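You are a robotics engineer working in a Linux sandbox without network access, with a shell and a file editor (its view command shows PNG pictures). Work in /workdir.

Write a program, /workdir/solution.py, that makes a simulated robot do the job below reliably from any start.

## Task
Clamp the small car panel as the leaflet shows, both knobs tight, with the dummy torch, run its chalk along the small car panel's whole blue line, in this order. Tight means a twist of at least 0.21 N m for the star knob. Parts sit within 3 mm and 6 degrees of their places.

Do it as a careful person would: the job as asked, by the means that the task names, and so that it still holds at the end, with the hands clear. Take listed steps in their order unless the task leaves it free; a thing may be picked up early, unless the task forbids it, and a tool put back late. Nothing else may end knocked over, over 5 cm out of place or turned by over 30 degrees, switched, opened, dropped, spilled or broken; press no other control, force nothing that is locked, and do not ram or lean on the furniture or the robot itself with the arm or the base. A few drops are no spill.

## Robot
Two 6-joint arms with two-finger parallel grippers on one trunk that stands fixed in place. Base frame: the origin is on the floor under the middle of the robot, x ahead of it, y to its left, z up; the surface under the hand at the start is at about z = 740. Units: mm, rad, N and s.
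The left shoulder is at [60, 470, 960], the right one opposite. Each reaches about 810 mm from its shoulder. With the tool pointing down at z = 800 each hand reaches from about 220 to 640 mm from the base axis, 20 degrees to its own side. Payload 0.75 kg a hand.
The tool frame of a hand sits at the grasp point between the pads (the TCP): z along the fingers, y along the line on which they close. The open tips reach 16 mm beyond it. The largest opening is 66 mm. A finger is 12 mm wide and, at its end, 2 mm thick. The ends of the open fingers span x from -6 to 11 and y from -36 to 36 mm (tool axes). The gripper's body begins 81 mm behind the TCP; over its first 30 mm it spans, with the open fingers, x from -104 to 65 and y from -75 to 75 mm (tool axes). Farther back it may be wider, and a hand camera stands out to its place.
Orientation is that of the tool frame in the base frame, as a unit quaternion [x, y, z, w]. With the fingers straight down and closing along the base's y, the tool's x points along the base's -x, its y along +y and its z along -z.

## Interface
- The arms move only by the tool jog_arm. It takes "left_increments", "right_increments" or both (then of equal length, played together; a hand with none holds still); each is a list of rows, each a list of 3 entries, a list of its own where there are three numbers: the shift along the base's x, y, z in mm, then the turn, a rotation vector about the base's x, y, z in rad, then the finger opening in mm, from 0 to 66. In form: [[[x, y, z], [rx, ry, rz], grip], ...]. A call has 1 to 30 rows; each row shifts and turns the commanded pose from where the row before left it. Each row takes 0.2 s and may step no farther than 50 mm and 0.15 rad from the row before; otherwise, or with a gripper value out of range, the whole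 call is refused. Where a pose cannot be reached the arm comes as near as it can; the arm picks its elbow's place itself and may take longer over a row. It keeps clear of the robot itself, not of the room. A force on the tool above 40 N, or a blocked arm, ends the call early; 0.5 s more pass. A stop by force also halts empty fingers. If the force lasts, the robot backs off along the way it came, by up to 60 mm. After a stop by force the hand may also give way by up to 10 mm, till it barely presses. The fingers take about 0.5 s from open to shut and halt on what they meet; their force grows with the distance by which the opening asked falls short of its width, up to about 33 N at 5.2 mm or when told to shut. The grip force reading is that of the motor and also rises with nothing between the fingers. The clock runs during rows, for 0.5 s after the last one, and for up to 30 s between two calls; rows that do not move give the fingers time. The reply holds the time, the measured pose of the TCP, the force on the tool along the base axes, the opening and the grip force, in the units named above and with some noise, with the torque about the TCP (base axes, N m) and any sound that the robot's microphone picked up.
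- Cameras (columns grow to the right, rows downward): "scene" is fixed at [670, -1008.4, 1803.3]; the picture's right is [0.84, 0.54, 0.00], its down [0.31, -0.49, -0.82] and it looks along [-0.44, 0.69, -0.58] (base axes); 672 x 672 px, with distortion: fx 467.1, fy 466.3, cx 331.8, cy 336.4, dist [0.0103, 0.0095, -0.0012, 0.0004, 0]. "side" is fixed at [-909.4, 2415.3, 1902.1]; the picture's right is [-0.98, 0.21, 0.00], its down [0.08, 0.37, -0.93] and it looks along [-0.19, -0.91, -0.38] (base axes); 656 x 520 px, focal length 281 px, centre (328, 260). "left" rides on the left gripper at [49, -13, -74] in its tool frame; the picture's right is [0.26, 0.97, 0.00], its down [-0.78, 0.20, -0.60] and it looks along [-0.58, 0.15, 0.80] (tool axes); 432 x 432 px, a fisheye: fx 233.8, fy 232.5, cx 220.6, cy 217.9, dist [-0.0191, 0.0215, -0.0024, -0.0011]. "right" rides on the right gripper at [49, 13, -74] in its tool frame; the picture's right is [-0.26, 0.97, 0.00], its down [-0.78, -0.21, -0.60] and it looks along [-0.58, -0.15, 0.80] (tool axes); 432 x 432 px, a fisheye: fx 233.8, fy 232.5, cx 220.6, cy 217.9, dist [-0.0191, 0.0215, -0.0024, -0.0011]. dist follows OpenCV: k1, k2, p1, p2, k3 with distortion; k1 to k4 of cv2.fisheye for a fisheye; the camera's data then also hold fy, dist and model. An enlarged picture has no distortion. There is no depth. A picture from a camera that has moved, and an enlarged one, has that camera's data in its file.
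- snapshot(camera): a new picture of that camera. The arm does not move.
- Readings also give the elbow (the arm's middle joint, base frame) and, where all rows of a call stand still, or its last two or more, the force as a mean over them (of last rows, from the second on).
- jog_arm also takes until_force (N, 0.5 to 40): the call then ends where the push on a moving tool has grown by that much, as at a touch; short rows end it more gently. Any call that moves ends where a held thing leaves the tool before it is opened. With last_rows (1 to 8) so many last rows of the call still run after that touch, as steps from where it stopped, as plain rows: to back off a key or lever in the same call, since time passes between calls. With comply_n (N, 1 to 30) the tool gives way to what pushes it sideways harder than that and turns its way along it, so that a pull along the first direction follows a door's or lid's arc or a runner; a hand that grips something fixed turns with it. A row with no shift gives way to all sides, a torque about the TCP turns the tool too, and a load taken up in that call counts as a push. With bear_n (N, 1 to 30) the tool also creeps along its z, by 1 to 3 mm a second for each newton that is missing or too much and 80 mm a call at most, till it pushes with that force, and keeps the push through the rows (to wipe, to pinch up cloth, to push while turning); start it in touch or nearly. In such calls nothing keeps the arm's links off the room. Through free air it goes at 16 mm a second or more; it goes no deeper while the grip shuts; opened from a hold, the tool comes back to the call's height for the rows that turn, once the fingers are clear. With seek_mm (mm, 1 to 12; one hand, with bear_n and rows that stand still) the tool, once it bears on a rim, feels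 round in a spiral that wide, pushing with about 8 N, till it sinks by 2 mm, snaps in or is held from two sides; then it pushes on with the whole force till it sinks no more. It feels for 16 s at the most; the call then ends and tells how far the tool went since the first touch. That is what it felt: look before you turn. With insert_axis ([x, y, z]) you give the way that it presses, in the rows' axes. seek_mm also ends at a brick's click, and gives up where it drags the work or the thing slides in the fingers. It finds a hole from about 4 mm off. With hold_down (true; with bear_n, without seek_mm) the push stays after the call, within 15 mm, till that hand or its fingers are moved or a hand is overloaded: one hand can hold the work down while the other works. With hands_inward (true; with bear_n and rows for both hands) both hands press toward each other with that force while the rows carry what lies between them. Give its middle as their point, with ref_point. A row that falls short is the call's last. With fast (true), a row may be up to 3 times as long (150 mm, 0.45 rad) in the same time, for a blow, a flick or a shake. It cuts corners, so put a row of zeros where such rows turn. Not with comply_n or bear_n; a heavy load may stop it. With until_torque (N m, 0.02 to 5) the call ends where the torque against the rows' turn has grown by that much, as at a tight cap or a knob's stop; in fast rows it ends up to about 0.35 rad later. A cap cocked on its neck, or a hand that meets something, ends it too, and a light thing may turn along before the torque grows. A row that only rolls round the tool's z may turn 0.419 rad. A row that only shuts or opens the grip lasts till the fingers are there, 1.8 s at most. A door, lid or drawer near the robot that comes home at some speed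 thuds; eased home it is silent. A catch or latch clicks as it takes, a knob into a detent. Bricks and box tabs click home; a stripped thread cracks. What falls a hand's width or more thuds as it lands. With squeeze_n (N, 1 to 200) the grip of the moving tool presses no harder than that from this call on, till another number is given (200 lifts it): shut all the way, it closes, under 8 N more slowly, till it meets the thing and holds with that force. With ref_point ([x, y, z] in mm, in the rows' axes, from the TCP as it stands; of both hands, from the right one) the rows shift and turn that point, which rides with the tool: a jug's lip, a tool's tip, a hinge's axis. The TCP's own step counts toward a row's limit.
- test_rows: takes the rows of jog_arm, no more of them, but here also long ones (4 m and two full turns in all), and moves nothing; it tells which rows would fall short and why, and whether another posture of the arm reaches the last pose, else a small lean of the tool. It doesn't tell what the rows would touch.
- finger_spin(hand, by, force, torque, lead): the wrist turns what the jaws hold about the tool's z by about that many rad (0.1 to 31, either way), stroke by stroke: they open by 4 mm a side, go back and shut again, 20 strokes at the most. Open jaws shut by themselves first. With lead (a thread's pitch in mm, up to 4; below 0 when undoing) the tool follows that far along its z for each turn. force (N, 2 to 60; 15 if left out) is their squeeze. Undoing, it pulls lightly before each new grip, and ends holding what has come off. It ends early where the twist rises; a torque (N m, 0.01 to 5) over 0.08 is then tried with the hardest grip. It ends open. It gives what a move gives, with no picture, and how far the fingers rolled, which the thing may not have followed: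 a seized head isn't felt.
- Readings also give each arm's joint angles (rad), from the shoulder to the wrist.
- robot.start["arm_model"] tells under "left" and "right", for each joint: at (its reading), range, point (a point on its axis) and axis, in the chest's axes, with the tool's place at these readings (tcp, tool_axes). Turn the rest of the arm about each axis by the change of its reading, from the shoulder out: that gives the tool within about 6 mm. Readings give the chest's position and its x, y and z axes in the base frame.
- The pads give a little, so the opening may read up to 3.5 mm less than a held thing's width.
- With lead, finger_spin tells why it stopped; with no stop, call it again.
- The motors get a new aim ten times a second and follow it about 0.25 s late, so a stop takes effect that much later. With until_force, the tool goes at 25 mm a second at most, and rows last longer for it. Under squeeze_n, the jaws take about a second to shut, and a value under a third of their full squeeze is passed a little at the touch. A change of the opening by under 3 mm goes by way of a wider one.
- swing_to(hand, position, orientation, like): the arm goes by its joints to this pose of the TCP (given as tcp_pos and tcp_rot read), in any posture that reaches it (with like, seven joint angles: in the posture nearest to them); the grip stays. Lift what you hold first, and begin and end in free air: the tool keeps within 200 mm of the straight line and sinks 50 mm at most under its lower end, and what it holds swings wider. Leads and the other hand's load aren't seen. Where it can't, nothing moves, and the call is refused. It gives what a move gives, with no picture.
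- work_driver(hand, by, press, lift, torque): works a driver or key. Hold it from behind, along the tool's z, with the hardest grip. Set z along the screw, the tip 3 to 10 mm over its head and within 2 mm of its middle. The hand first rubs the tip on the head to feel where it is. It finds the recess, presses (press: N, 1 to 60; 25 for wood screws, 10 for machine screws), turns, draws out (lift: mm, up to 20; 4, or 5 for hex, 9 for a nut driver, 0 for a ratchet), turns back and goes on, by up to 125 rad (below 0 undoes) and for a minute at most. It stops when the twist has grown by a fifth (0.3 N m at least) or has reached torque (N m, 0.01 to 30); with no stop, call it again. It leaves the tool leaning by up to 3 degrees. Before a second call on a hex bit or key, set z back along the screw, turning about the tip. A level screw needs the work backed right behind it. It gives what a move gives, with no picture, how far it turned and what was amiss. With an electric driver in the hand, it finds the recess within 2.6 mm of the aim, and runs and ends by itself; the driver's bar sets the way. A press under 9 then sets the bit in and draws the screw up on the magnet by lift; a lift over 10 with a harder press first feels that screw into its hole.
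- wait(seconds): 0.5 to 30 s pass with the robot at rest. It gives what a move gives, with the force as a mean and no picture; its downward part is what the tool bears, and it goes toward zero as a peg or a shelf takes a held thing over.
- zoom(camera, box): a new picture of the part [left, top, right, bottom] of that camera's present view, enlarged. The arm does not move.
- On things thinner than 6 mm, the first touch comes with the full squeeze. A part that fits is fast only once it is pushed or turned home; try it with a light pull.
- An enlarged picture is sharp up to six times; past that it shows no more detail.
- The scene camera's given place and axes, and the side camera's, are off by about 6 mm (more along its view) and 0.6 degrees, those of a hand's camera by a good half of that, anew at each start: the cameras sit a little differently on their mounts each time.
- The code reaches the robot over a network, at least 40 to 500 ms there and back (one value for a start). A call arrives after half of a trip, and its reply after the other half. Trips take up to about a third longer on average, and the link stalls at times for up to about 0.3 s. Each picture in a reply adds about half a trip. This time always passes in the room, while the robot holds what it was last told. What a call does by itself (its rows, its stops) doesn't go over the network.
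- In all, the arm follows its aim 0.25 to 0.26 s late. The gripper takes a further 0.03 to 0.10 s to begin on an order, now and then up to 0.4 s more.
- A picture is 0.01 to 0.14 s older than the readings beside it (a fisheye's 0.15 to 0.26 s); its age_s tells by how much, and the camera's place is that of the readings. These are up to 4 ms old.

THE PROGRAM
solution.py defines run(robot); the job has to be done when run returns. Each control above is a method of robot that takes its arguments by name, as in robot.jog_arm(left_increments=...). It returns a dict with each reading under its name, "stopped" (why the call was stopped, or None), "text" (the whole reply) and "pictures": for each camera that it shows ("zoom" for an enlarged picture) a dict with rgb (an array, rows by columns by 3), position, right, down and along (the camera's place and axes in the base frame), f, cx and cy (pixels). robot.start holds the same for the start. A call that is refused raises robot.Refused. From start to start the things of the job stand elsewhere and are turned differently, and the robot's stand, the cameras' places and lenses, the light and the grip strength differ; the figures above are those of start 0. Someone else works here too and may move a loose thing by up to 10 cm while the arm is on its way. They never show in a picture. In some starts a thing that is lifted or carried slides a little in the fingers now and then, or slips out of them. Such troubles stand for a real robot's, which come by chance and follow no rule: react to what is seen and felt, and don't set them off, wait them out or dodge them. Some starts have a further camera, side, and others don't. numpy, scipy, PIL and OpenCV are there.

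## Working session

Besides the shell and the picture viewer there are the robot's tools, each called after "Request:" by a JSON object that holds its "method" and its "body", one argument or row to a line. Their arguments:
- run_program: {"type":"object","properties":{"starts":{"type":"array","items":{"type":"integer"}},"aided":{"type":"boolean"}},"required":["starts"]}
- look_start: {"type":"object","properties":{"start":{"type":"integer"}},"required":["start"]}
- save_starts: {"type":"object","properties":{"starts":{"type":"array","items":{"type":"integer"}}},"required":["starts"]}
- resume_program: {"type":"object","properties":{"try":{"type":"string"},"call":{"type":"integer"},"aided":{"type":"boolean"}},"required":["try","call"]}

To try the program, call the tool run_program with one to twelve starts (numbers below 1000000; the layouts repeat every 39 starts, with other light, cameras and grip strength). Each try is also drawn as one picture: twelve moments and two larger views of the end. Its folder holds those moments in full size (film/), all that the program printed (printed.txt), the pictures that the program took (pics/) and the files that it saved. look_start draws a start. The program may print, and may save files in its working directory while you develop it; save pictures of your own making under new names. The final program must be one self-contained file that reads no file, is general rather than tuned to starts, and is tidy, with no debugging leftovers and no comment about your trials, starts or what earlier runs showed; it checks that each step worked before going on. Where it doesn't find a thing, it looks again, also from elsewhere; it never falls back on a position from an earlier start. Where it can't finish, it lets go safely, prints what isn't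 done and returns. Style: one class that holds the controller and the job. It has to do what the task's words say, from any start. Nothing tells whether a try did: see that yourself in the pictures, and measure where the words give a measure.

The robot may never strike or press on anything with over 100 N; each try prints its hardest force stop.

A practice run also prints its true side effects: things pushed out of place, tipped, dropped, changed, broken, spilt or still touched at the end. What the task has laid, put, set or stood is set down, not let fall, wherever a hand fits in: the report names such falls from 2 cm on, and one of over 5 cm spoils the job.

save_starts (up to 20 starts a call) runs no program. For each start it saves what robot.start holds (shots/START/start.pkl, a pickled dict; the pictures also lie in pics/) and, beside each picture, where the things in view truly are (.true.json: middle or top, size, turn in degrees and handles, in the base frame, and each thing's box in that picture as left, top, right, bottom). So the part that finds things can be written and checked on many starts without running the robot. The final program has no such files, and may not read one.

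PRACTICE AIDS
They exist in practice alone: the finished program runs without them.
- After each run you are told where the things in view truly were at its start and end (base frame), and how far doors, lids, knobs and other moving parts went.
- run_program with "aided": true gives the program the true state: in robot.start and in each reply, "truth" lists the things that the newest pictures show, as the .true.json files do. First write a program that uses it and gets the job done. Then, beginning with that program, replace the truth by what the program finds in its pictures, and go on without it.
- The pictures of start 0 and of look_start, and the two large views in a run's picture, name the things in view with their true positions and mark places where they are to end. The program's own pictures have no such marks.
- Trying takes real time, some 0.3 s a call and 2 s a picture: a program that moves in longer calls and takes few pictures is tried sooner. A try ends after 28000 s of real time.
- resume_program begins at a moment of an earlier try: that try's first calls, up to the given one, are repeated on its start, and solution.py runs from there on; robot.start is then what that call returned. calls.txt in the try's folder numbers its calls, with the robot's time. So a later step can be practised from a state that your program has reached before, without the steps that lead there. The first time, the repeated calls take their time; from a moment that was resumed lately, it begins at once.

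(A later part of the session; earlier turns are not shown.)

```bash
cd /workdir && cat src/90_hands.py
```

```text
    # ------------------------------------------------------------ going about

    def travel(self, arm, goal):
        """Take a hand to a pose, with the other arm out of its way."""
        for _ in range(3):
            for other in self.arms:
                if other.jolted or other is not arm and not other.parked:
                    self.park(other)
            arm.parked, arm.bias = False, np.zeros(3)
            trouble = self.follow(arm, self.route(arm, goal), 35 if arm.held is None else 25, rests=2)
            if not trouble:
                return
        self.failures.append(goal)
        raise LookupError(f'the {arm.name} arm was stopped on its way: {trouble}')

    def park(self, arm):
        self.follow(arm, self.route(arm, self.rest_pose(arm)))
        self.swing(arm, self.rest_pose(arm))
        arm.parked = True

    def look_at(self, arm, point, height, tilt, side=0.0, roll=0.0):
        """A picture of a point on the bench, taken with the hand at a height over it."""
        for tilt in np.arange(tilt, 1.1, 0.05):
            pose = facing(arm, [*point[:2], self.table], tilt, side, roll)
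            pose = pose @ shift(z=height / pose[2, 2])
            if norm(wrist(arm, pose)) < 585:
                break
        arm.grip = OPEN
        self.travel(arm, within_reach(arm, pose))
        return self.picture(arm)

    def sweep(self, arm, roll=0.0):
        return [self.look_at(arm, [x, y * arm.side], 225, tilt, roll=roll) for x, y, tilt in
                ((340, 480, 0), (580, 500, 0.3), (580, 240, 0.3), (500, 30, 0.35), (340, 0, 0.2), (340, 240, 0.1))]

    def survey(self):
        """Look over the bench, learn how the arms and their cameras truly stand, and find the parts."""
        pictures, self.jig = [], None
        for arm in self.arms:
            self.swing(arm, self.rest_pose(arm))
            arm.parked = True
        for arm in self.arms:
            views, tips = self.sweep(arm), []
            for opening in (24, 45, OPEN):
                self.set_grip(arm, opening)
                tips.append(self.picture(arm, [*(views[0].centre - [95, 107]), *(views[0].centre + [95, 83])]))
            self.find_mount(arm, views + tips)
            for roll in (0, 1.2, -1.2):
                if self.jig is None:
                    views += self.sweep(arm, roll) if roll else []
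                    self.find_jig([self.register(view) for view in views])
            if self.jig is None:
                raise RuntimeError('the trim jig is nowhere to be seen')
            for angles in ((0.45, -0.3, -2.2), (0.6, 0.35, -1.1), (0.45, 0, 0), (0.6, -0.35, 1.1), (0.45, 0.3, 2.2)):
                views.append(self.look_at(arm, self.jig[:3, 3], 205, *angles))
            pictures += views
            self.calibrate(pictures, (0, np.pi) if arm is self.arms[0] else (0,))
            self.learn_colours(arm, [self.register(view) for view in views[-5:]])
        self.calibrate(pictures)
        self.map_ground([self.register(picture) for picture in pictures])
        self.take_stock(pictures)

    # ------------------------------------------------------------ fine moves

    def pressure(self, arm):
        """The upward force on a hand, and how far the hand stands above its commanded place."""
        return np.array([self.reading(arm, 'ft_force')[Z], self.read_tool(arm)[Z, 3] - arm.command[Z, 3]])

    def hover(self, arm, pose, point, tolerance):
        """Go to a pose nearby till a point of the hand is in line.

        Each correction backs the motors off and comes in again, so that friction holds the joints as on the way down.
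        """
        aim = within_reach(arm, tipped(arm, pose, point))
        if norm(gap(self.tool(arm), aim) * [1, 1, 1, 200, 200, 200]) > 8:
            self.follow(arm, [motor_joints(arm, shift(z=3) @ aim)], 15)
        sense = np.sign(motor_joints(arm, shift(z=-14) @ aim) - motor_joints(arm, aim))
        sense[0] = 1
        for count in range(7):
            joints = motor_joints(arm, tipped(arm, shift(*arm.bias) @ aim, point, REACH + 2))
            self.send(arm, [forward(arm, joints + lead(joints, share * sense, self.load(arm)))
                            for share in (-1.6, -1.6, -0.1, 0.87)])
            arm.sense = sense
            miss = apply(pose, point) - apply(self.tool(arm), point)
            self.trace('  hover', miss @ self.bearings(arm), arm.bias @ self.bearings(arm), gap(self.tool(arm), pose)[3:] * 57)  #DBG
            if norm(miss * [1, 1, 0.15]) < tolerance + 0.06 * count:
                return
            arm.bias = np.clip(arm.bias + miss * max(0.9 - 0.3 * count, 0.4), -9, 9)

    def bearings(self, arm):  #DBG
        return turn(Z, inverse(arm, self.tool(arm))[0])[:3, :3]  #DBG

    def rise(self, arm, height, pace=8.0):
        self.follow(arm, [motor_joints(arm, within_reach(arm, shift(z=z) @ self.tool(arm), REACH + 6))
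                          for z in np.linspace(0, height, int(height / pace) + 2)[1:]], rests=2)

    @staticmethod
    def steer(arm, point, move):
        """The command that moves a point of the hand sideways by the wrist, which has no friction, and down by the arm."""
        centre, start = apply(arm.command, [[0, 0, -HAND], point])
        swing = np.array([-move[Y], move[X], 0]) / min(start[Z] - centre[Z], -80)
        command = shift(*centre) @ twist(np.r_[0, 0, 0, swing]) @ shift(*-centre) @ arm.command
        return shift(z=min(start[Z] + move[Z] - apply(command, point)[Z], 0)) @ command

    def lower(self, arm, point, goal, step, guided=0.0):
        """Steer a point of the hand down to a goal, or till something holds it up.

        Over the last, guided, millimetres it is left to find its own way, and a wiggle is tried against friction.
        """
        axes = turn(Z, inverse(arm, self.tool(arm))[0])
        free, stuck = [self.pressure(arm)], np.inf
        for _ in range(40):
            miss = goal - apply(self.tool(arm), point)
            force, lag = self.pressure(arm) - np.median(free, 0)
            self.trace('  lower', miss @ self.bearings(arm), np.r_[force, lag], self.reading(arm, 'ft_force') @ self.bearings(arm))  #DBG
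            rest = -miss[Z]
            commands = [self.steer(arm, point, np.r_[np.clip(0.85 * miss[:2], -2, 2) * (rest > guided), -min(step, rest)])]
            if force > 3 and lag > 1.5 or lag > 7:
                if not 7 < rest < min(guided, stuck - 1.5):
                    return
                stuck, commands = rest, shift(*apply(axes, WIGGLE).T) @ arm.command
            elif force < 1.5 and lag < 2.5:
                free.append(self.pressure(arm))
            if rest < 0.7 or self.send(arm, commands):
                return

    # ------------------------------------------------------------ taking things

    def lose(self, arm, thing, point, words):
        """Forget where a thing is, note where to look for it, and raise LookupError."""
        self.things = [other for other in self.things if other is not thing]
        self.clue = arm, point
        raise LookupError(f'the {thing.kind} {words}')

    def mind_load(self, arm):
        if arm.held is not None and self.reading(arm, 'width') < 0.55 * HOLDS[arm.held.kind].width:
            thing, arm.held = arm.held, None
            self.lose(arm, thing, apply(self.tool(arm), PINCH[:3, 3]), 'left the fingers')

    def recover(self, kind):
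        """Look for what is missing: first in a seat near the last clue, then round that clue, then all over the bench."""
        if self.clue:
            (arm, point), pictures = self.clue, []
            for seat in self.free_seats(kind) if SEATS[kind].place else ():
                thing = self.new_thing(kind, self.jig @ seat, seat=seat)
                if self.missing(kind) and norm(thing.pose[:2, 3] - point[:2]) < 75 and self.inspect(arm, thing):
                    self.things.append(thing)
            for angles in ((0.1, 0, 0), (0.3, 0.3, 1.3), (0.3, -0.3, -1.3)):
                if self.missing(kind):
                    pictures.append(self.look_at(arm, point, 190, *angles))
                    self.take_stock(pictures)
            self.clue = None
        for roll, arm in ((roll, arm) for roll in (0.9, -0.9) for arm in sorted(self.arms, key=lambda arm: arm.parked)):
            if self.missing(kind):
                self.take_stock(self.sweep(arm, roll))
        if self.missing(kind):
            raise RuntimeError(f'a {kind} is nowhere to be seen')

    def locate(self, arm, thing, reach):
        """Look at a loose thing from close by and correct its pose. Raises LookupError if it is not there."""
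        form = SHAPES[thing.kind]
        self.pause()
        picture = self.picture(arm)
        screens = self.screens(picture, self.middle(thing), thing)
        sight = self.spot(picture, thing, reach, 0.4 * reach / form.radius, screens)
        self.show('locate', [picture], form, sight, screens)  #DBG
        if form.radius < 50:
            zoom = self.close_up(picture, apply(sight.pose, form.middle), form.radius + 8)
            sight = fit([picture, zoom], form, sight.pose, looseness(thing, [2, 2, 0.3], 0.6), (1.5, 1, 0.6, 0.35), screens)
            self.show('locate', [zoom], form, sight, screens)  #DBG
        self.trace('locate', thing.kind, round(sight.score, 2), gap(thing.pose, sight.pose) * [1, 1, 1, 57, 57, 57])  #DBG
        if sight.score < 0.45:
            self.lose(arm, thing, self.middle(thing), 'is not where it was')
        thing.pose = sight.pose

    def pick(self, plan):
        arm, thing = plan.arm, plan.thing
        pinch = apply(plan.take, PINCH[:3, 3])
        tips = apply(thing.pose @ plan.take, hand_balls(gape(thing.kind))[:, :3])
        overlap = apply(thing.pose, SHAPES[thing.kind].corners)[:, Z].max() - tips[:, Z].min()
        arm.grip = gape(thing.kind)
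        self.travel(arm, within_reach(arm, shift(z=overlap + 37) @ settled(thing) @ plan.take))
        self.locate(arm, thing, 12)
        for _ in range(3):
            self.hover(arm, shift(z=overlap + 7) @ settled(thing) @ plan.take, PINCH[:3, 3], 1.8)
            self.locate(arm, thing, 4)
            goal = apply(thing.pose, pinch)
            if norm((goal - apply(self.tool(arm), PINCH[:3, 3]))[:2]) < 3:
                break
        self.lower(arm, PINCH[:3, 3], goal, 4)
        if apply(self.tool(arm), PINCH[:3, 3])[Z] - goal[Z] > min(overlap - 1, 6):
            self.failures.append(self.tool(arm))
            self.rise(arm, 30)
            raise LookupError(f'the fingers were held up beside the {thing.kind}')
        self.set_grip(arm, 0)
        offset = apply(inv(self.tool(arm) @ PINCH), goal) * [1, 0, 1]
        arm.held, arm.in_hand = thing, shift(*offset) @ inv(plan.hold)
        arm.taken = arm.in_hand
        self.trace('gripped', self.reading(arm, 'width'), apply(inv(self.tool(arm) @ PINCH), goal))  #DBG
        self.rise(arm, 75 if thing.kind == 'torch' else 20, 6)
        self.check_hold(arm, [self.picture(arm)])

    def check_hold(self, arm, pictures):
        """See how the held thing lies in the fingers. It may have swung or slid since it was taken."""
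        kind, tool = arm.held.kind, self.tool(arm)
        firmness = inv(spread([1.5, 0.6, 1.5], [0.03, 0.1, 0.03], inv(arm.taken) @ PINCH))
        for axis in HOLDS[kind].steady:
            firmness[3 + axis, 3 + axis] += 1e6
        screens = self.screens(pictures[0], apply(tool, arm.in_hand[:3, 3]))
        starts = [shift(z=slide) @ tool @ PINCH @ turn(Y, swing) @ inv(PINCH) @ arm.in_hand
                  for slide, swing in ((0, 0), (-4, 0), (3, 0), (0, -0.13), (0, 0.13))] + [tool @ arm.taken]
        sights = [fit(pictures, SHAPES[kind], tool @ arm.taken, inv(firmness), np.geomspace(2.5, 0.2, 6), screens, start)
                  for start in starts]
        sight = max(sights, key=lambda one: one.found * (1 - 0.4 / one.score))
        self.show('held', pictures, SHAPES[kind], sight, screens)  #DBG
        self.trace('held', kind, round(sight.score, 2), untwist(inv(tool @ PINCH) @ sight.pose @ inv(arm.taken) @ PINCH) * [1, 1, 1, 57, 57, 57], 'w', self.reading(arm, 'width'), [s is sight for s in sights].index(True))  #DBG
        arm.in_hand = inv(tool) @ sight.pose

    # ------------------------------------------------------------ placing things

    def guide_screens(self, arm, tool, mouth):
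        """What may hide the guide of the held part: that part, and the things that stand higher."""
        return [(SHAPES[arm.held.kind], tool @ arm.in_hand)] + [
            (form, pose) for form, pose in self.solids()[1:] if apply(pose, form.corners)[:, Z].max() > mouth[Z, 3] + 5]

    def vantage(self, arm, pose, guide, mouth):
        """A pose near a given one from which the held part's guide shows best, and steeply."""
        best = 0, pose
        for radius, angle in zip(*grid((15, 30, 50), around(12))):
            tool = shift(radius * np.cos(angle), radius * np.sin(angle)) @ pose
            if np.isinf(strain(arm, tool)) or self.gaps(arm, tool[None], self.hand(arm), self.table).min() < 8:
                continue
            view = Bag(**{**vars(arm.sample), 'pose': tool @ arm.mount,
                          'screens': [(finger_shape(self.reading(arm, 'width')), tool)]})
            screens = self.guide_screens(arm, tool, mouth)
            shown = min(len(visible(view, guide, mouth @ shift(*miss), screens).points) for miss in circle(0, 0, 4, 3))
            ray = view.pose[:3, 3] - mouth[:3, 3]
            best = max(best, (shown * ray[Z] / norm(ray) / (150 + radius), tool), key=lambda option: option[0])
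        return best[1]

    def sight_guide(self, arm, guide, mouth):
        """Where the held part's guide truly is: roughly by the whole jig, then by itself in a close-up."""
        pictures = [self.picture(arm)]
        screens = [(SHAPES[arm.held.kind], self.tool(arm) @ arm.in_hand), *self.solids()[1:]]
        doubt = spread([4, 4, 0.7], 0.008, inv(self.jig) @ mouth)
        jig = max((fit(pictures, SHAPES['jig'], self.jig, doubt, np.geomspace(blur, 0.6, 6), screens) for blur in (8, 3)),
                  key=lambda one: one.score)
        prior = mouth  #DBG
        if jig.score > 0.55:
            mouth = upright(jig.pose @ inv(self.jig) @ mouth)
        if guide.radius < 100:
            pictures.append(self.close_up(pictures[0], mouth[:3, 3], max(32, 0.8 * guide.radius)))
        self.check_hold(arm, pictures)
        screens = self.guide_screens(arm, self.tool(arm), mouth)
        moves = shift(*grid(*[np.linspace(-1, 1, 25) * (2.5 if jig.score > 0.55 else 6)] * 2))
        guess = mouth @ moves[rate(pictures[-1], guide, mouth, moves, screens).argmax()]
        sight = fit(pictures[-1:], guide, guess, spread([1, 1, 0.5], [1e-4, 1e-4, 0.005]), (0.7, 0.5, 0.3), screens)
        self.show('seat', pictures, guide, sight, screens)  #DBG
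        self.trace('guide', round(sight.score, 2), int(sight.found), untwist(inv(mouth) @ sight.pose)[:3], 'jig', round(jig.score, 2), untwist(inv(prior) @ mouth)[:3])  #DBG
        return sight.pose if sight.score > 0.48 else mouth

    def let_go(self, arm):
        thing, arm.held = arm.held, None
        thing.pose = self.tool(arm) @ arm.in_hand
        thing.stance = np.argmin([abs(lean(way.rest) - lean(thing.pose)) for way in PARTS[thing.kind].stances])
        self.set_grip(arm, gape(thing.kind))
        self.rise(arm, 45)

    def set_down(self, arm, pose):
        """Put the held thing on a free place."""
        middle = SHAPES[arm.held.kind].middle
        self.travel(arm, within_reach(arm, shift(z=22) @ pose @ inv(arm.in_hand)))
        self.check_hold(arm, [self.picture(arm)])
        self.hover(arm, shift(z=9) @ pose @ inv(arm.in_hand), apply(arm.in_hand, middle), 4)
        self.lower(arm, apply(arm.in_hand, middle), apply(pose, middle) - [0, 0, 4], 3, 7)
        self.let_go(arm)

    def put_aside(self, arm):
        """Set the held thing down on the handiest free place, as near level as the hand can hold it."""
        thing = arm.held
        numbers = {1} if thing.kind == 'torch' else {0, thing.stance}
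        places = np.concatenate([self.free_places(thing, number).reshape(-1, 4, 4) for number in numbers])
        slip = untwist(inv(PINCH) @ arm.in_hand @ inv(arm.taken) @ PINCH)
        for share in np.linspace(1, 0, 5):
            hold = inv(PINCH @ twist(share * slip) @ inv(PINCH) @ arm.taken)
            costs = self.effort(arm, thing, places, hold[None], 30)
            if np.isfinite(costs).any():
                return self.set_down(arm, places[costs.argmin()] @ hold @ arm.in_hand)
        self.set_down(arm, settled(thing) @ inv(arm.taken) @ arm.in_hand)

    def insert(self, arm, home):
        """Bring the held part down on its guide and let go. Raises LookupError if it will not go home."""
        kind, fitting = arm.held.kind, SEATS[arm.held.kind]
        hole, entry = np.array([0, fitting.hole, 0]), fitting.entry
        mouth = self.jig @ shift(*apply(inv(self.jig) @ home, hole) + [0, 0, entry])
        above = within_reach(arm, shift(z=entry + 20) @ home @ inv(arm.in_hand))
        if fitting.guide is None:
            self.travel(arm, above)
            self.check_hold(arm, [self.picture(arm)])
        else:
            self.travel(arm, self.vantage(arm, above, fitting.guide, mouth))
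            home = self.sight_guide(arm, fitting.guide, mouth) @ inv(mouth) @ home
        ray = (self.tool(arm) @ arm.mount - mouth)[:2, 3]
        pecks = list(apply(turn(Z, np.arctan2(ray[Y], ray[X])), level(PECKS, 0)))
        aim, height, stuck = home, entry + 1, False
        for _ in range(len(pecks) + 1):
            point, entering = apply(arm.in_hand, hole), height > entry - 3.2
            if entering or stuck:
                self.hover(arm, shift(z=height + (5 if entering else 3)) @ aim @ inv(arm.in_hand), point, 1.6)
            if entering:
                self.lower(arm, point, apply(aim, hole) + [0, 0, entry - 6], 1.5, 5)
            else:
                self.lower(arm, point, apply(aim, hole) - [0, 0, 4], 4, entry + 4)
            self.check_hold(arm, [self.picture(arm)])
            miss = inv(home) @ self.tool(arm) @ arm.in_hand
            x, y, height = apply(miss, hole) - hole
            self.trace('inserted', kind, apply(miss, hole) - hole, untwist(miss)[3:] * 57, 'entry', round(entry, 1), 'peck' if entering else 'slide')  #DBG
            landed = apply(miss, SHAPES[kind].corners)[:, Z].min() < 2 and height < entry - 7
            stuck = not entering
            if stuck and (landed or max(height, miss[Z, 3]) < fitting.slide):
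                return self.let_go(arm)
            if lean(inv(arm.taken) @ arm.in_hand) > 0.35 or not pecks:
                break
            aim = shift(*pecks.pop(0)) @ home if height > entry - 3.2 else home @ shift(x / 2, y / 2)
        self.failures.append(home @ inv(arm.in_hand))
        self.rise(arm, max(entry + 20 - height, 10), 4)
        raise LookupError(f'the {kind} would not go home')

    def inspect(self, arm, thing):
        """Whether a part is seen in its seat, from here or from elsewhere; if so, its pose is corrected."""
        form, seat = PIN_HEAD if thing.kind == 'pin' else SHAPES[thing.kind], self.pose_of(thing)
        for roll in (None, 1.2, -1.2):
            picture = self.picture(arm) if roll is None else self.look_at(arm, seat[:3, 3], 130, 0.2, roll=roll)
            screens = self.screens(picture, self.middle(thing), thing)
            if form.radius < 30:
                picture = self.close_up(picture, apply(seat, form.middle), 30)
            moves = (shift(*grid(*[np.linspace(-5, 5, 21)] * 2))[:, None] @ lobes(thing.kind)).reshape(-1, 4, 4)
            guess = seat @ moves[rate(picture, form, seat, moves, screens).argmax()]
            sight = fit([picture], form, guess, spread([1.5, 1.5, 0.5], 0.02), (1.5, 1, 0.5, 0.3), screens)
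            self.show('part', [picture], form, sight, screens)  #DBG
            self.trace('inspect', thing.kind, round(sight.score, 2), gap(seat, sight.pose) * [1, 1, 1, 57, 57, 57])  #DBG
            if sight.score > 0.48 and lean(sight.pose) < 0.06 and norm(gap(seat, sight.pose)[:3]) < 6.5:
                thing.pose = sight.pose
                return True
        return False

    def choose(self, things, targets):
        for slanting in (False, True):
            plan = min((self.plan(thing, targets, slanting) for thing in things), key=lambda plan: plan.cost)
            if plan.cost < 8 or not HOLDS[plan.thing.kind].slant:
                break
        if not np.isfinite(plan.cost):
            raise RuntimeError(f'no hand can bring the {plan.thing.kind} to its place')
        self.trace('== plan', plan.thing.kind, plan.arm.name, round(plan.cost, 1), 'tilt', round(np.degrees(-np.arcsin(plan.hold[2, 0]))), (untwist(plan.take @ inv(plan.hold))[3:] * 57).round().tolist(), plan.thing.pose[:3, 3], plan.thing.stance, plan.goal[:3, 3], plan.direct)  #DBG
        return plan

    def bring(self, kind, targets):
        """Take a loose part to one of some poses, if need be by way of a place where it can be held better."""
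        for _ in range(5):
            plan = self.choose([thing for thing in self.known(kind) if thing.seat is None], targets)
            self.pick(plan)
            if plan.direct:
                self.insert(plan.arm, upright(plan.goal))
                return plan
            self.set_down(plan.arm, plan.goal)
        raise RuntimeError(f'no hand can bring the {kind} to its place')

    def mount(self, kind):
        """Put the parts of a kind in their seats on the jig."""
        self.recover(kind)
        while self.free_seats(kind):
            plan = self.bring(kind, self.jig @ np.concatenate([seat @ spins(kind) for seat in self.free_seats(kind)]))
            plan.thing.seat = upright(inv(self.jig) @ plan.goal)
            if not self.inspect(plan.arm, plan.thing):
                self.lose(plan.arm, plan.thing, self.middle(plan.thing), 'is not in its seat')

    def show(self, *data):  #DBG
        pass  #DBG
  #DBG
```

```bash
cd /workdir && cat src/3_vision.py src/4_maps.py src/7_find.py
```

```text
# ---------------------------------------------------------------- pictures

def project(picture, points):
    """The pixels of points given in the base frame."""
    x, y, z = np.moveaxis(apply(inv(picture.pose), points), -1, 0)
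    if picture.fisheye is None:
        scale = 1 / np.maximum(z, 1e-3)
    else:
        radius = np.hypot(x, y) + 1e-9
        angle = np.arctan2(radius, z)
        scale = angle * np.polyval(picture.fisheye, angle ** 2) / radius
    return np.stack([x * scale, y * scale], -1) * picture.focal + picture.centre


def unproject(picture, pixels, z):
    """The points at a height that these pixels show."""
    flat = (np.asarray(pixels, float) - picture.centre) / picture.focal
    if picture.fisheye is not None:
        angle = radius = norm(flat, axis=-1, keepdims=True) + 1e-9
        for _ in range(5):
            angle = radius / np.polyval(picture.fisheye, angle ** 2)
        flat = flat * np.tan(angle) / radius
    rays = flat @ picture.pose[:3, :2].T + picture.pose[:3, 2]
    return picture.pose[:3, 3] + rays * (z - picture.pose[2, 3]) / np.minimum(rays[..., 2:], -1e-3)


def framed(picture, pixels):
    inside = ((pixels > 4) & (pixels < np.array(picture.image.shape[1::-1]) - 5)).all(-1)
    if picture.fisheye is not None:
        inside &= norm((pixels - picture.centre) / picture.focal, axis=-1) < 0.99
    return inside


def sample(image, pixels, method=cv2.INTER_LINEAR):
    return cv2.remap(image, pixels.astype(np.float32), None, method, borderMode=cv2.BORDER_REPLICATE)


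def hidden(eye, points, form, pose, margin):
    """Which points a shape hides from the eye."""
    eye, points = apply(inv(pose), eye), apply(inv(pose), points)
    result = np.zeros(len(points), bool)
    for planes in form.solids:
        rate = (points - eye) @ planes[:, :3].T
        cut = (margin - planes[:, :3] @ eye - planes[:, 3]) / np.where(np.abs(rate) < 1e-9, 1e-9, rate)
        result |= np.where(rate < 0, cut, 0).max(1, initial=0) < np.where(rate >= 0, cut, 1).min(1, initial=1)
    return result


def outline(form, eye):
    """A shape's edges, with the flanks and shoulders of its cones as they look from the eye."""
    pieces = [form.edges]
    for x, y, z0, z1, r0, r1 in form.cones:
        ratio = (r0 + (r1 - r0) * (eye[2] - z0) / (z1 - z0)) / (np.hypot(eye[0] - x, eye[1] - y) + 1e-9)
        frame = shift(x, y) @ turn(Z, np.arctan2(eye[1] - y, eye[0] - x))
        flank = np.linspace([r0, 0, z0], [r1, 0, z1], int(z1 - z0) + 2)
        lines = [apply(frame @ turn(Z, side * np.arccos(ratio)), flank) for side in (-1, 1) if abs(ratio) < 1]
        if r0 > r1:
            lines.append(apply(frame @ turn(Z, np.linspace(0.5, 1.5, 17) * np.pi), flank[0]))
        pieces += [np.stack([line[:-1], line[1:]], 1) for line in lines]
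    return np.concatenate(pieces)


def visible(picture, form, pose, screens=()):
    """The bits of a shape's edges that a picture should show; screens are (shape, pose) pairs that may hide them."""
    eye = picture.pose[:3, 3]
    pieces = outline(form, apply(inv(pose), eye))
    points = apply(pose, pieces.mean(1))
    keep = np.flatnonzero(framed(picture, project(picture, points)))
    keep = keep[~hidden(eye, points[keep], form, pose, -0.1)]
    for screen in [*picture.screens, *screens]:
        keep = keep[~hidden(eye, points[keep], *screen, 0.7)]
    ends = project(picture, apply(pose, pieces[keep]))
    along = ends[:, 1] - ends[:, 0]
    length = norm(along, axis=1) + 1e-9
    return Bag(pieces=pieces[keep], points=pieces[keep].mean(1), pixels=ends.mean(1), weight=np.minimum(length / 3, 1),
               normals=along[:, ::-1] * [-1, 1] / length[:, None])


def edge_peaks(picture, bits, reach):
    """Where the picture has edges along each bit's normal, and how plain they are (0 to 1)."""
    steps = np.arange(-reach - 2, reach + 3)
    lines = bits.pixels[:, None] + steps[:, None] * bits.normals[:, None]
    along = bits.normals[:, None, ::-1] * [1, -1]
    values = sum(sample(picture.image, lines + side * along, cv2.INTER_CUBIC) for side in (-1, 0, 1)) / 3
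    slope = norm(values[:, 2:] - values[:, :-2], axis=2) / 2
    before, here, after = slope[:, :-2], slope[:, 1:-1], slope[:, 2:]
    peak = (here >= before) & (here > after) & (here > 2)
    places = steps[2:-2] + peak * 0.5 * (before - after) / np.minimum(before - 2 * here + after, -1e-6)
    return places, peak * here ** 2 / (here ** 2 + 36)


def drift(picture, bits, pose):
    """How far each bit has moved along its normal at a pose, and the slope of that for the pose's six freedoms."""
    probes = bits.points + np.vstack([np.zeros(3), 0.01 * np.eye(3)])[:, None]
    moved = ((project(picture, apply(pose, probes)) - bits.pixels) * bits.normals).sum(-1)
    slope = 100 * (moved[1:] - moved[0]).T
    return moved[0], np.c_[slope, np.cross(bits.points, slope)]


def fit(pictures, form, guess, doubt, blurs, screens=(), start=None):
    """Move a shape till its edges lie on those in the pictures, forgiving first wide and then narrow misses (mm).

    Gives the pose, its covariance, the share of the edges that were found and how many that is.
    """
    pose = guess if start is None else start
    prior = inv(doubt)
    for blur in blurs:
        views = []
        for picture in pictures:
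            bits = visible(picture, form, pose, screens)
            if len(bits.points):
                distance = np.median(norm(apply(pose, bits.points) - picture.pose[:3, 3], axis=1))
                width = np.clip(blur * picture.focal[0] / distance, 1, 16)
                views.append((picture, bits, width, *edge_peaks(picture, bits, int(2.5 * width + 1))))
        for _ in range(3):
            stiffness, pull = prior.copy(), -prior @ untwist(inv(guess) @ pose)
            found = sought = 1e-9
            for picture, bits, width, places, plainness in views:
                moved, slope = drift(picture, bits, pose)
                misses = places - moved[:, None]
                merits = plainness * np.exp(-0.5 * (misses / width) ** 2)
                best = np.arange(len(merits)), merits.argmax(1)
                weight = bits.weight * merits[best]
                stiffness += slope.T @ (slope * weight[:, None]) / (0.7 * width) ** 2
                pull += slope.T @ (weight * misses[best]) / (0.7 * width) ** 2
                found += weight.sum()
                sought += bits.weight.sum()
            pose = pose @ twist(np.linalg.solve(stiffness, pull))
    return Bag(pose=pose, doubt=inv(stiffness), score=found / (sought + 2), found=found)


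def grain(picture):
    """For each pixel, the direction of its edge (as a doubled angle), scaled by how plain the edge is."""
    if picture.grain is None:
        smooth = cv2.GaussianBlur(picture.image, (0, 0), 0.8)
        gx, gy = cv2.Sobel(smooth, -1, 1, 0) / 8, cv2.Sobel(smooth, -1, 0, 1) / 8
        xx, xy, yy = (gx * gx).sum(2), (gx * gy).sum(2), (gy * gy).sum(2)
        picture.grain = np.dstack([xx - yy, 2 * xy]) / (xx + yy + 25)[..., None]
    return picture.grain


def rate(picture, form, pose, moves, screens=()):
    """How well a shape matches a picture after each of many small moves in its own frame."""
    bits = visible(picture, form, pose, screens)
    if len(bits.points) < 8:
        return np.zeros(len(moves))
    some = slice(None, None, len(bits.points) // 120 + 1)
    first, second = (project(picture, apply(pose @ moves, bits.pieces[some, end])) for end in (0, 1))
    dx, dy = np.moveaxis(second - first, -1, 0)
    seen = sample(grain(picture), (first + second) / 2)
    match = (seen[..., 0] * (dy * dy - dx * dx) - seen[..., 1] * 2 * dx * dy) / (dx * dx + dy * dy + 1e-9)
    return match @ bits.weight[some] / (bits.weight[some].sum() + 1)


def distance_to(form, pose, points):
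    """How far points lie outside a shape, at least."""
    points = apply(inv(pose), points)
    result = norm(points - form.middle, axis=-1) - form.radius
    near = result < 70
    result[near] = np.min([(points[near] @ planes[:, :3].T + planes[:, 3]).max(1) for planes in form.solids], 0)
    return result


# ---------------------------------------------------------------- the bench from above

CELL = 2.0
TERRACES = np.r_[0:30:5, 40:260:20]
MAP_X, MAP_Y = np.meshgrid(np.arange(180, 900, CELL), np.arange(-700, 720, CELL))


def cell_of(points):
    """The map's (row, column) indices of points."""
    index = np.round((np.asarray(points)[..., :2] - [MAP_X[0, 0], MAP_Y[0, 0]]) / CELL).astype(int)
    return np.clip(index[..., 1], 0, MAP_X.shape[0] - 1), np.clip(index[..., 0], 0, MAP_X.shape[1] - 1)


def depth(mask):
    """How far each cell lies within a mask."""
    return CELL * np.minimum(cv2.distanceTransform(np.uint8(mask), cv2.DIST_L2, 5), 999)


def grown(mask, margin):
    return depth(mask == 0) <= margin if margin >= 0 else depth(mask) > -margin


def hull_of(mask):
    """The convex hull of a mask, without its specks and hairs."""
    mask = cv2.morphologyEx(np.uint8(mask), cv2.MORPH_OPEN, np.ones((3, 3)))
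    _, labels, stats, _ = cv2.connectedComponentsWithStats(mask)
    points = cv2.findNonZero(mask * (stats[labels, cv2.CC_STAT_AREA] > 800))
    return cv2.fillConvexPoly(0 * mask, cv2.convexHull(points), 1) > 0


def open_view(picture):
    """1 for the pixels that the fingers leave free."""
    rows, columns = picture.image.shape[:2]
    mask = framed(picture, np.dstack(np.meshgrid(range(columns), range(rows)))) > silhouette(picture, *picture.screens[0])
    return cv2.erode(np.float32(mask), np.ones((5, 5)))


def from_above(picture, layers, z):
    """Layers of a picture laid out on the map at a height, and how well the picture shows each cell."""
    points = np.dstack([MAP_X, MAP_Y, np.full(MAP_X.shape, z)])
    pixels = project(picture, points)
    rays = picture.pose[:3, 3] - points
    return sample(layers, pixels), sample(open_view(picture), pixels) * (rays[..., 2] / norm(rays, axis=2)) ** 4


def overlay(pictures, layers, z):
    views = [from_above(picture, layer, z) for picture, layer in zip(pictures, layers)]
    total = sum(np.atleast_3d(values) * weight[..., None] for values, weight in views)
    return total / (sum(weight for _, weight in views)[..., None] + 0.01)


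def tint(colours):
    """Log ratios of red to green and of green to blue, and log brightness."""
    red, green, blue = np.moveaxis(np.log(colours + 8), -1, 0)
    return np.stack([red - green, green - blue, (red + green + blue) / 3], -1)


def coloured(picture, name):
    """1 for the pixels of a colour.

    Tints count from that of the jig's plate, in units of the wood's yellowness, and brightness from that of the wood.
    """
    if picture.hues is None:
        picture.hues = (tint(picture.image) - picture.arm.cast) / [picture.arm.warmth, picture.arm.warmth, 1]
    red, yellow, light = np.moveaxis(picture.hues, -1, 0)
    window = np.ones((int(picture.focal[0] / 8),) * 2)
    warmer = cv2.morphologyEx(cv2.blur(yellow, (3, 3)), cv2.MORPH_TOPHAT, window)
    return np.float32(dict(wood=(np.abs(yellow - 1.05) < 0.4) & (np.abs(red - 0.52 * yellow) < 0.22),
                           blue=(yellow < -0.4) & (red < -0.2),
                           grey=(np.abs(yellow - 0.15) < 0.5) & (np.abs(red) < 0.35),
                           yellow=(yellow > 0.9) & (yellow - 1.9 * red > 0.55),
                           gold=(yellow + warmer > 2.1) & (red > 0.25 * yellow),
                           red=red - 0.52 * yellow > 1.3,
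                           dark=light < -0.85,
                           shade=cv2.morphologyEx(light, cv2.MORPH_BLACKHAT, np.ones((15, 15))) > 0.12)[name])


def silhouette(picture, form, pose):
    mask = np.zeros(picture.image.shape[:2], np.uint8)
    for corners in form.hulls:
        pixels = np.clip(project(picture, apply(pose, corners)), -9999, 9999)
        cv2.fillConvexPoly(mask, cv2.convexHull(pixels.round().astype(np.int32)), 1)
    return mask


def contrast(picture, form, pose, name, screens):
    """How much more of a colour lies within a shape's silhouette than just round it."""
    free = open_view(picture)
    for screen in screens:
        free *= 1 - silhouette(picture, *screen)
    inner = silhouette(picture, form, pose)
    pixels = picture.focal[0] / norm(pose[:3, 3] - picture.pose[:3, 3])
    distance = cv2.distanceTransform(1 - inner, cv2.DIST_L2, 3)
    outer = (distance > 1 + pixels) & (distance < 3 + 6 * pixels)
    colour = coloured(picture, name)
    within, without = ((colour * free * zone).sum() / ((free * zone).sum() + 1) for zone in (inner, outer))
    return within - without


def patch(width, length, yaw, size):
    """A map kernel that is 1 inside a turned rectangle."""
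    x, y = np.meshgrid(*[np.arange(-size, size + 1) * CELL] * 2)
    across, along = x * np.cos(yaw) + y * np.sin(yaw), y * np.cos(yaw) - x * np.sin(yaw)
    return np.float32((np.abs(across) <= width / 2) & (np.abs(along) <= length / 2))


def rectangles(mask, width, length, border, count, allowed=True):
    """The poses (at height 0) where a rectangle best fills a mask while a border round it stays out."""
    size = int((np.hypot(width, length) / 2 + 1.5 * border) / CELL)
    yaws = around(72)[:36] if width != length else [0.0]
    best, best_yaw = np.full(mask.shape, -1.0), np.zeros(mask.shape)
    for yaw in yaws:
        inner = patch(width, length, yaw, size)
        outer = patch(width + 2 * border, length + 2 * border, yaw, size) - inner
        score = cv2.filter2D(np.float32(mask), -1, inner / inner.sum() - outer / outer.sum())
        best_yaw[score > best] = yaw
        best = np.maximum(best, score)
    poses, best = [], best * allowed
    while len(poses) < count and best.max() > 0.06:
        cell = np.unravel_index(best.argmax(), best.shape)
        poses.append(shift(MAP_X[cell], MAP_Y[cell]) @ turn(Z, best_yaw[cell]))
        local = apply(inv(poses[-1]), np.dstack([MAP_X, MAP_Y, 0 * MAP_X]))
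        best[(np.abs(local[..., 0]) < width) & (np.abs(local[..., 1]) < max(0.7 * length, width))] = 0
    return poses


    # ------------------------------------------------------------ finding things

    def solids(self, *ignored):
        """The (shape, pose) pairs of the jig and of the known things that no hand holds."""
        skip = [*ignored, *(arm.held for arm in self.arms)]
        return [(SHAPES['jig'], self.jig)] + [(SHAPES[thing.kind], self.pose_of(thing)) for thing in self.things
                                              if not any(thing is other for other in skip)]

    def new_thing(self, kind, pose, number=0, seat=None):
        return Bag(kind=kind, pose=pose, stance=number, seat=seat, fallen=self.clue is not None, tight=False)

    def pose_of(self, thing):
        return thing.pose if thing.seat is None else self.jig @ thing.seat

    def screens(self, picture, point, *ignored):
        """The solids that may stand between a camera and what lies round a point."""
        line = np.linspace(point, picture.pose[:3, 3], 12)
        return [(form, pose) for form, pose in self.solids(*ignored)
                if norm(line - apply(pose, form.middle), axis=1).min() < form.radius + 90]

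    @staticmethod
    def spot(picture, thing, reach, sway, screens):
        """Fit a loose thing within a reach (mm) and a sway (rad) of its pose; it may lean on something."""
        form, way = SHAPES[thing.kind], PARTS[thing.kind].stances[thing.stance]
        guess = settled(thing)
        step = max(2 * norm(guess[:3, 3] - picture.pose[:3, 3]) / picture.focal[0], reach / 8)
        x, y, yaw = grid(*(np.linspace(-half, half, 2 * int(half / pitch) + 1) * (half >= pitch) for half, pitch in
                           ((reach, step), (reach, step), (min(sway, way.period / 2), 1.5 * step / form.radius))))
        frame = inv(guess) @ shift(*apply(guess, form.middle))
        for moves in (frame @ shift(x, y) @ turn(Z, yaw) @ inv(frame), lobes(thing.kind)):
            guess = guess @ moves[rate(picture, form, guess, moves, screens).argmax()]
        level = fit([picture], form, guess, looseness(thing, [3, 3, 1.5], 0.5), np.geomspace(max(step, 1.5), 0.35, 5), screens)
        if level.score > 0.75 or form.radius < 30 or not thing.fallen:
            return level
        leaning = fit([picture], form, guess, looseness(thing, 4, 6), np.geomspace(4, 0.35, 8), screens)
        return leaning if leaning.score > level.score + 0.08 and leaning.found > 1.1 * level.found else level

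    def examine(self, pictures, kind, number, place):
        """Fit a part in a stance at a proposed place, in the pictures that show it best, and judge its merit."""
        form, way = SHAPES[kind], PARTS[kind].stances[number]
        middle = apply(place @ way.rest, form.middle)
        views = []
        for picture in pictures:
            screens = self.screens(picture, middle) + [(SHAPES['holder'], place)] * ((kind, number) == ('torch', 0))
            ray = picture.pose[:3, 3] - middle
            size = visible(picture, form, place @ way.rest, screens).weight.sum()
            if size > 10:
                views.append((size * ray[2] / norm(ray) ** 2, picture, screens))
        views = sorted(views, key=lambda view: -view[0])[:3]
        best = Bag(merit=0)
        for yaw in around(1 if way.period <= np.pi else 2 if way.size[0] != way.size[1] else 6) if views else ():
            thing = self.new_thing(kind, place @ turn(Z, yaw) @ way.rest, number)
            scores, shares = [], []
            for _, picture, screens in views:
                sight = self.spot(picture, thing, *((7, 0) if scores else (14, 9 / form.radius)), screens)
                if not scores:
                    thing.pose = sight.pose
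                scores.append(sight.score)
                shares.append(contrast(picture, form, sight.pose, way.colour, screens))
            thing.merit = np.average(scores, weights=[view[0] for view in views]) * min(2 * max(shares), 1) - 0.06 * bool(number)
            best = max(best, thing, key=lambda one: one.merit)
        return best

    def search(self, pictures, kind):
        """The parts of a kind that the pictures show and that are not known yet, the likeliest first."""
        allowed, ground, found = grown(self.bench, -15) & ~self.built_up, self.ground, []
        for thing in self.things:
            area = self.footprints([(SHAPES[thing.kind], self.pose_of(thing))], 2)
            if thing.seat is not None and thing.kind in FLAT_TOPS and thing.kind != kind:
                ground = np.maximum(ground, area * (self.pose_of(thing)[Z, 3] + FLAT_TOPS[thing.kind]))
            elif thing.kind != 'holder':
                allowed &= ~area
        for number, way in enumerate(PARTS[kind].stances):
            layers = [coloured(picture, way.colour) for picture in pictures]
            mask = overlay(pictures, layers, ground + way.height)[..., 0]
            for place in rectangles(mask, *way.size, 10, 4 if max(way.size) > 30 else 8, allowed):
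                found.append(self.examine(pictures, kind, number, shift(z=ground[cell_of(place[:2, 3])]) @ place))
        kept = []
        self.cands = found  #DBG
        self.trace('search', kind, *[(c.pose[:2, 3].round().tolist(), c.stance, round(float(c.merit), 2)) for c in found if c.merit > .4])  #DBG
        for thing in sorted(found, key=lambda thing: -thing.merit):
            others = self.known(kind) + kept
            if thing.merit > 0.57 and all(norm(self.middle(thing) - self.middle(other)) > 20 for other in others):
                kept.append(thing)
        return kept

    def middle(self, thing):
        return apply(self.pose_of(thing), SHAPES[thing.kind].middle)

    @staticmethod
    def footprints(solids, margin):
        mask = np.zeros(MAP_X.shape, np.uint8)
        for form, pose in solids:
            rows, columns = cell_of(apply(pose, form.corners))
            cv2.fillConvexPoly(mask, cv2.convexHull(np.c_[columns, rows]), 1)
        return grown(mask, margin)

    def map_ground(self, pictures):
        """Map the bench, the trays on it, and the cells where either shows bare."""
        wood, blue, shade = (overlay(pictures, [coloured(picture, name) for picture in pictures], self.table + z)[..., 0]
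                             for name, z in (('wood', 0), ('blue', 7), ('shade', 5)))
        self.bare, self.shaded = wood + blue > 0.3, shade > 0.5
        self.bench = np.maximum.accumulate(np.maximum.accumulate(hull_of(wood > 0.6)[::-1], 0), 1)[::-1]
        self.built_up = np.zeros(MAP_X.shape, bool)
        self.trays = np.zeros(MAP_X.shape, bool)
        count, labels, stats, _ = cv2.connectedComponentsWithStats(np.uint8((blue > 0.4) & self.bench))
        for label in range(1, count):
            if stats[label, cv2.CC_STAT_AREA] * CELL ** 2 > 15000:
                self.trays |= hull_of(labels == label)
        self.ground = self.table + 5.0 * self.trays + PLATE * self.footprints(self.solids()[:1], 0)

    def map_heights(self):
        """How high the bench may be built up at each cell: the trays' rims and sockets, and clutter as steep as it is wide."""
        self.bare |= self.footprints(self.solids(), 7)
        self.shaded &= ~self.footprints(self.solids(*self.known('pin')), 14)
        rims = self.trays & (depth(self.trays) < 9)
        sockets = grown(grown(grown(self.shaded & (depth(self.trays) > 18), 4), -9), 5)
        clutter = grown(self.bench, -30) & ~self.bare & ~self.trays
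        self.built_up = grown(grown(grown(grown(clutter, -2), 12), -40), 30)
        self.heights = (self.ground + 5.0 * rims + 14.0 * sockets + np.clip(2 * (depth(clutter) - CELL), 0, 25)
                        + np.minimum(4 * depth(self.built_up), 250))
        self.room = np.dstack([depth(self.heights < self.table + step) for step in TERRACES])

    def known(self, kind):
        return [thing for thing in self.things if thing.kind == kind]

    def missing(self, kind):
        return PARTS[kind].count - len(self.known(kind))

    def free_seats(self, kind):
        """The seats, in the jig's frame, that still lack a part of a kind."""
        seats = [shift(*np.multiply(SEATS[kind].place, [side, 1, 1])) for side in (1, -1)[:PARTS[kind].count]]
        taken = [thing.seat[X, 3] for thing in self.known(kind) if thing.seat is not None]
        return [seat for seat in seats if all(abs(seat[X, 3] - x) > 50 for x in taken)]

    def take_stock(self, pictures):
        """Find the parts that are missing, as far as the pictures show them."""
        for kind in PARTS:
            if self.missing(kind):
                found = self.search(pictures, kind)[:self.missing(kind)]
                self.things += found
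                if found and kind == 'torch' and not found[0].stance:
                    foot = found[0].pose[:2, 3]
                    self.things = [thing for thing in self.things if thing.kind != 'holder']
                    self.things.append(self.new_thing('holder', shift(*foot, self.ground[cell_of(foot)])))
                self.map_heights()
```

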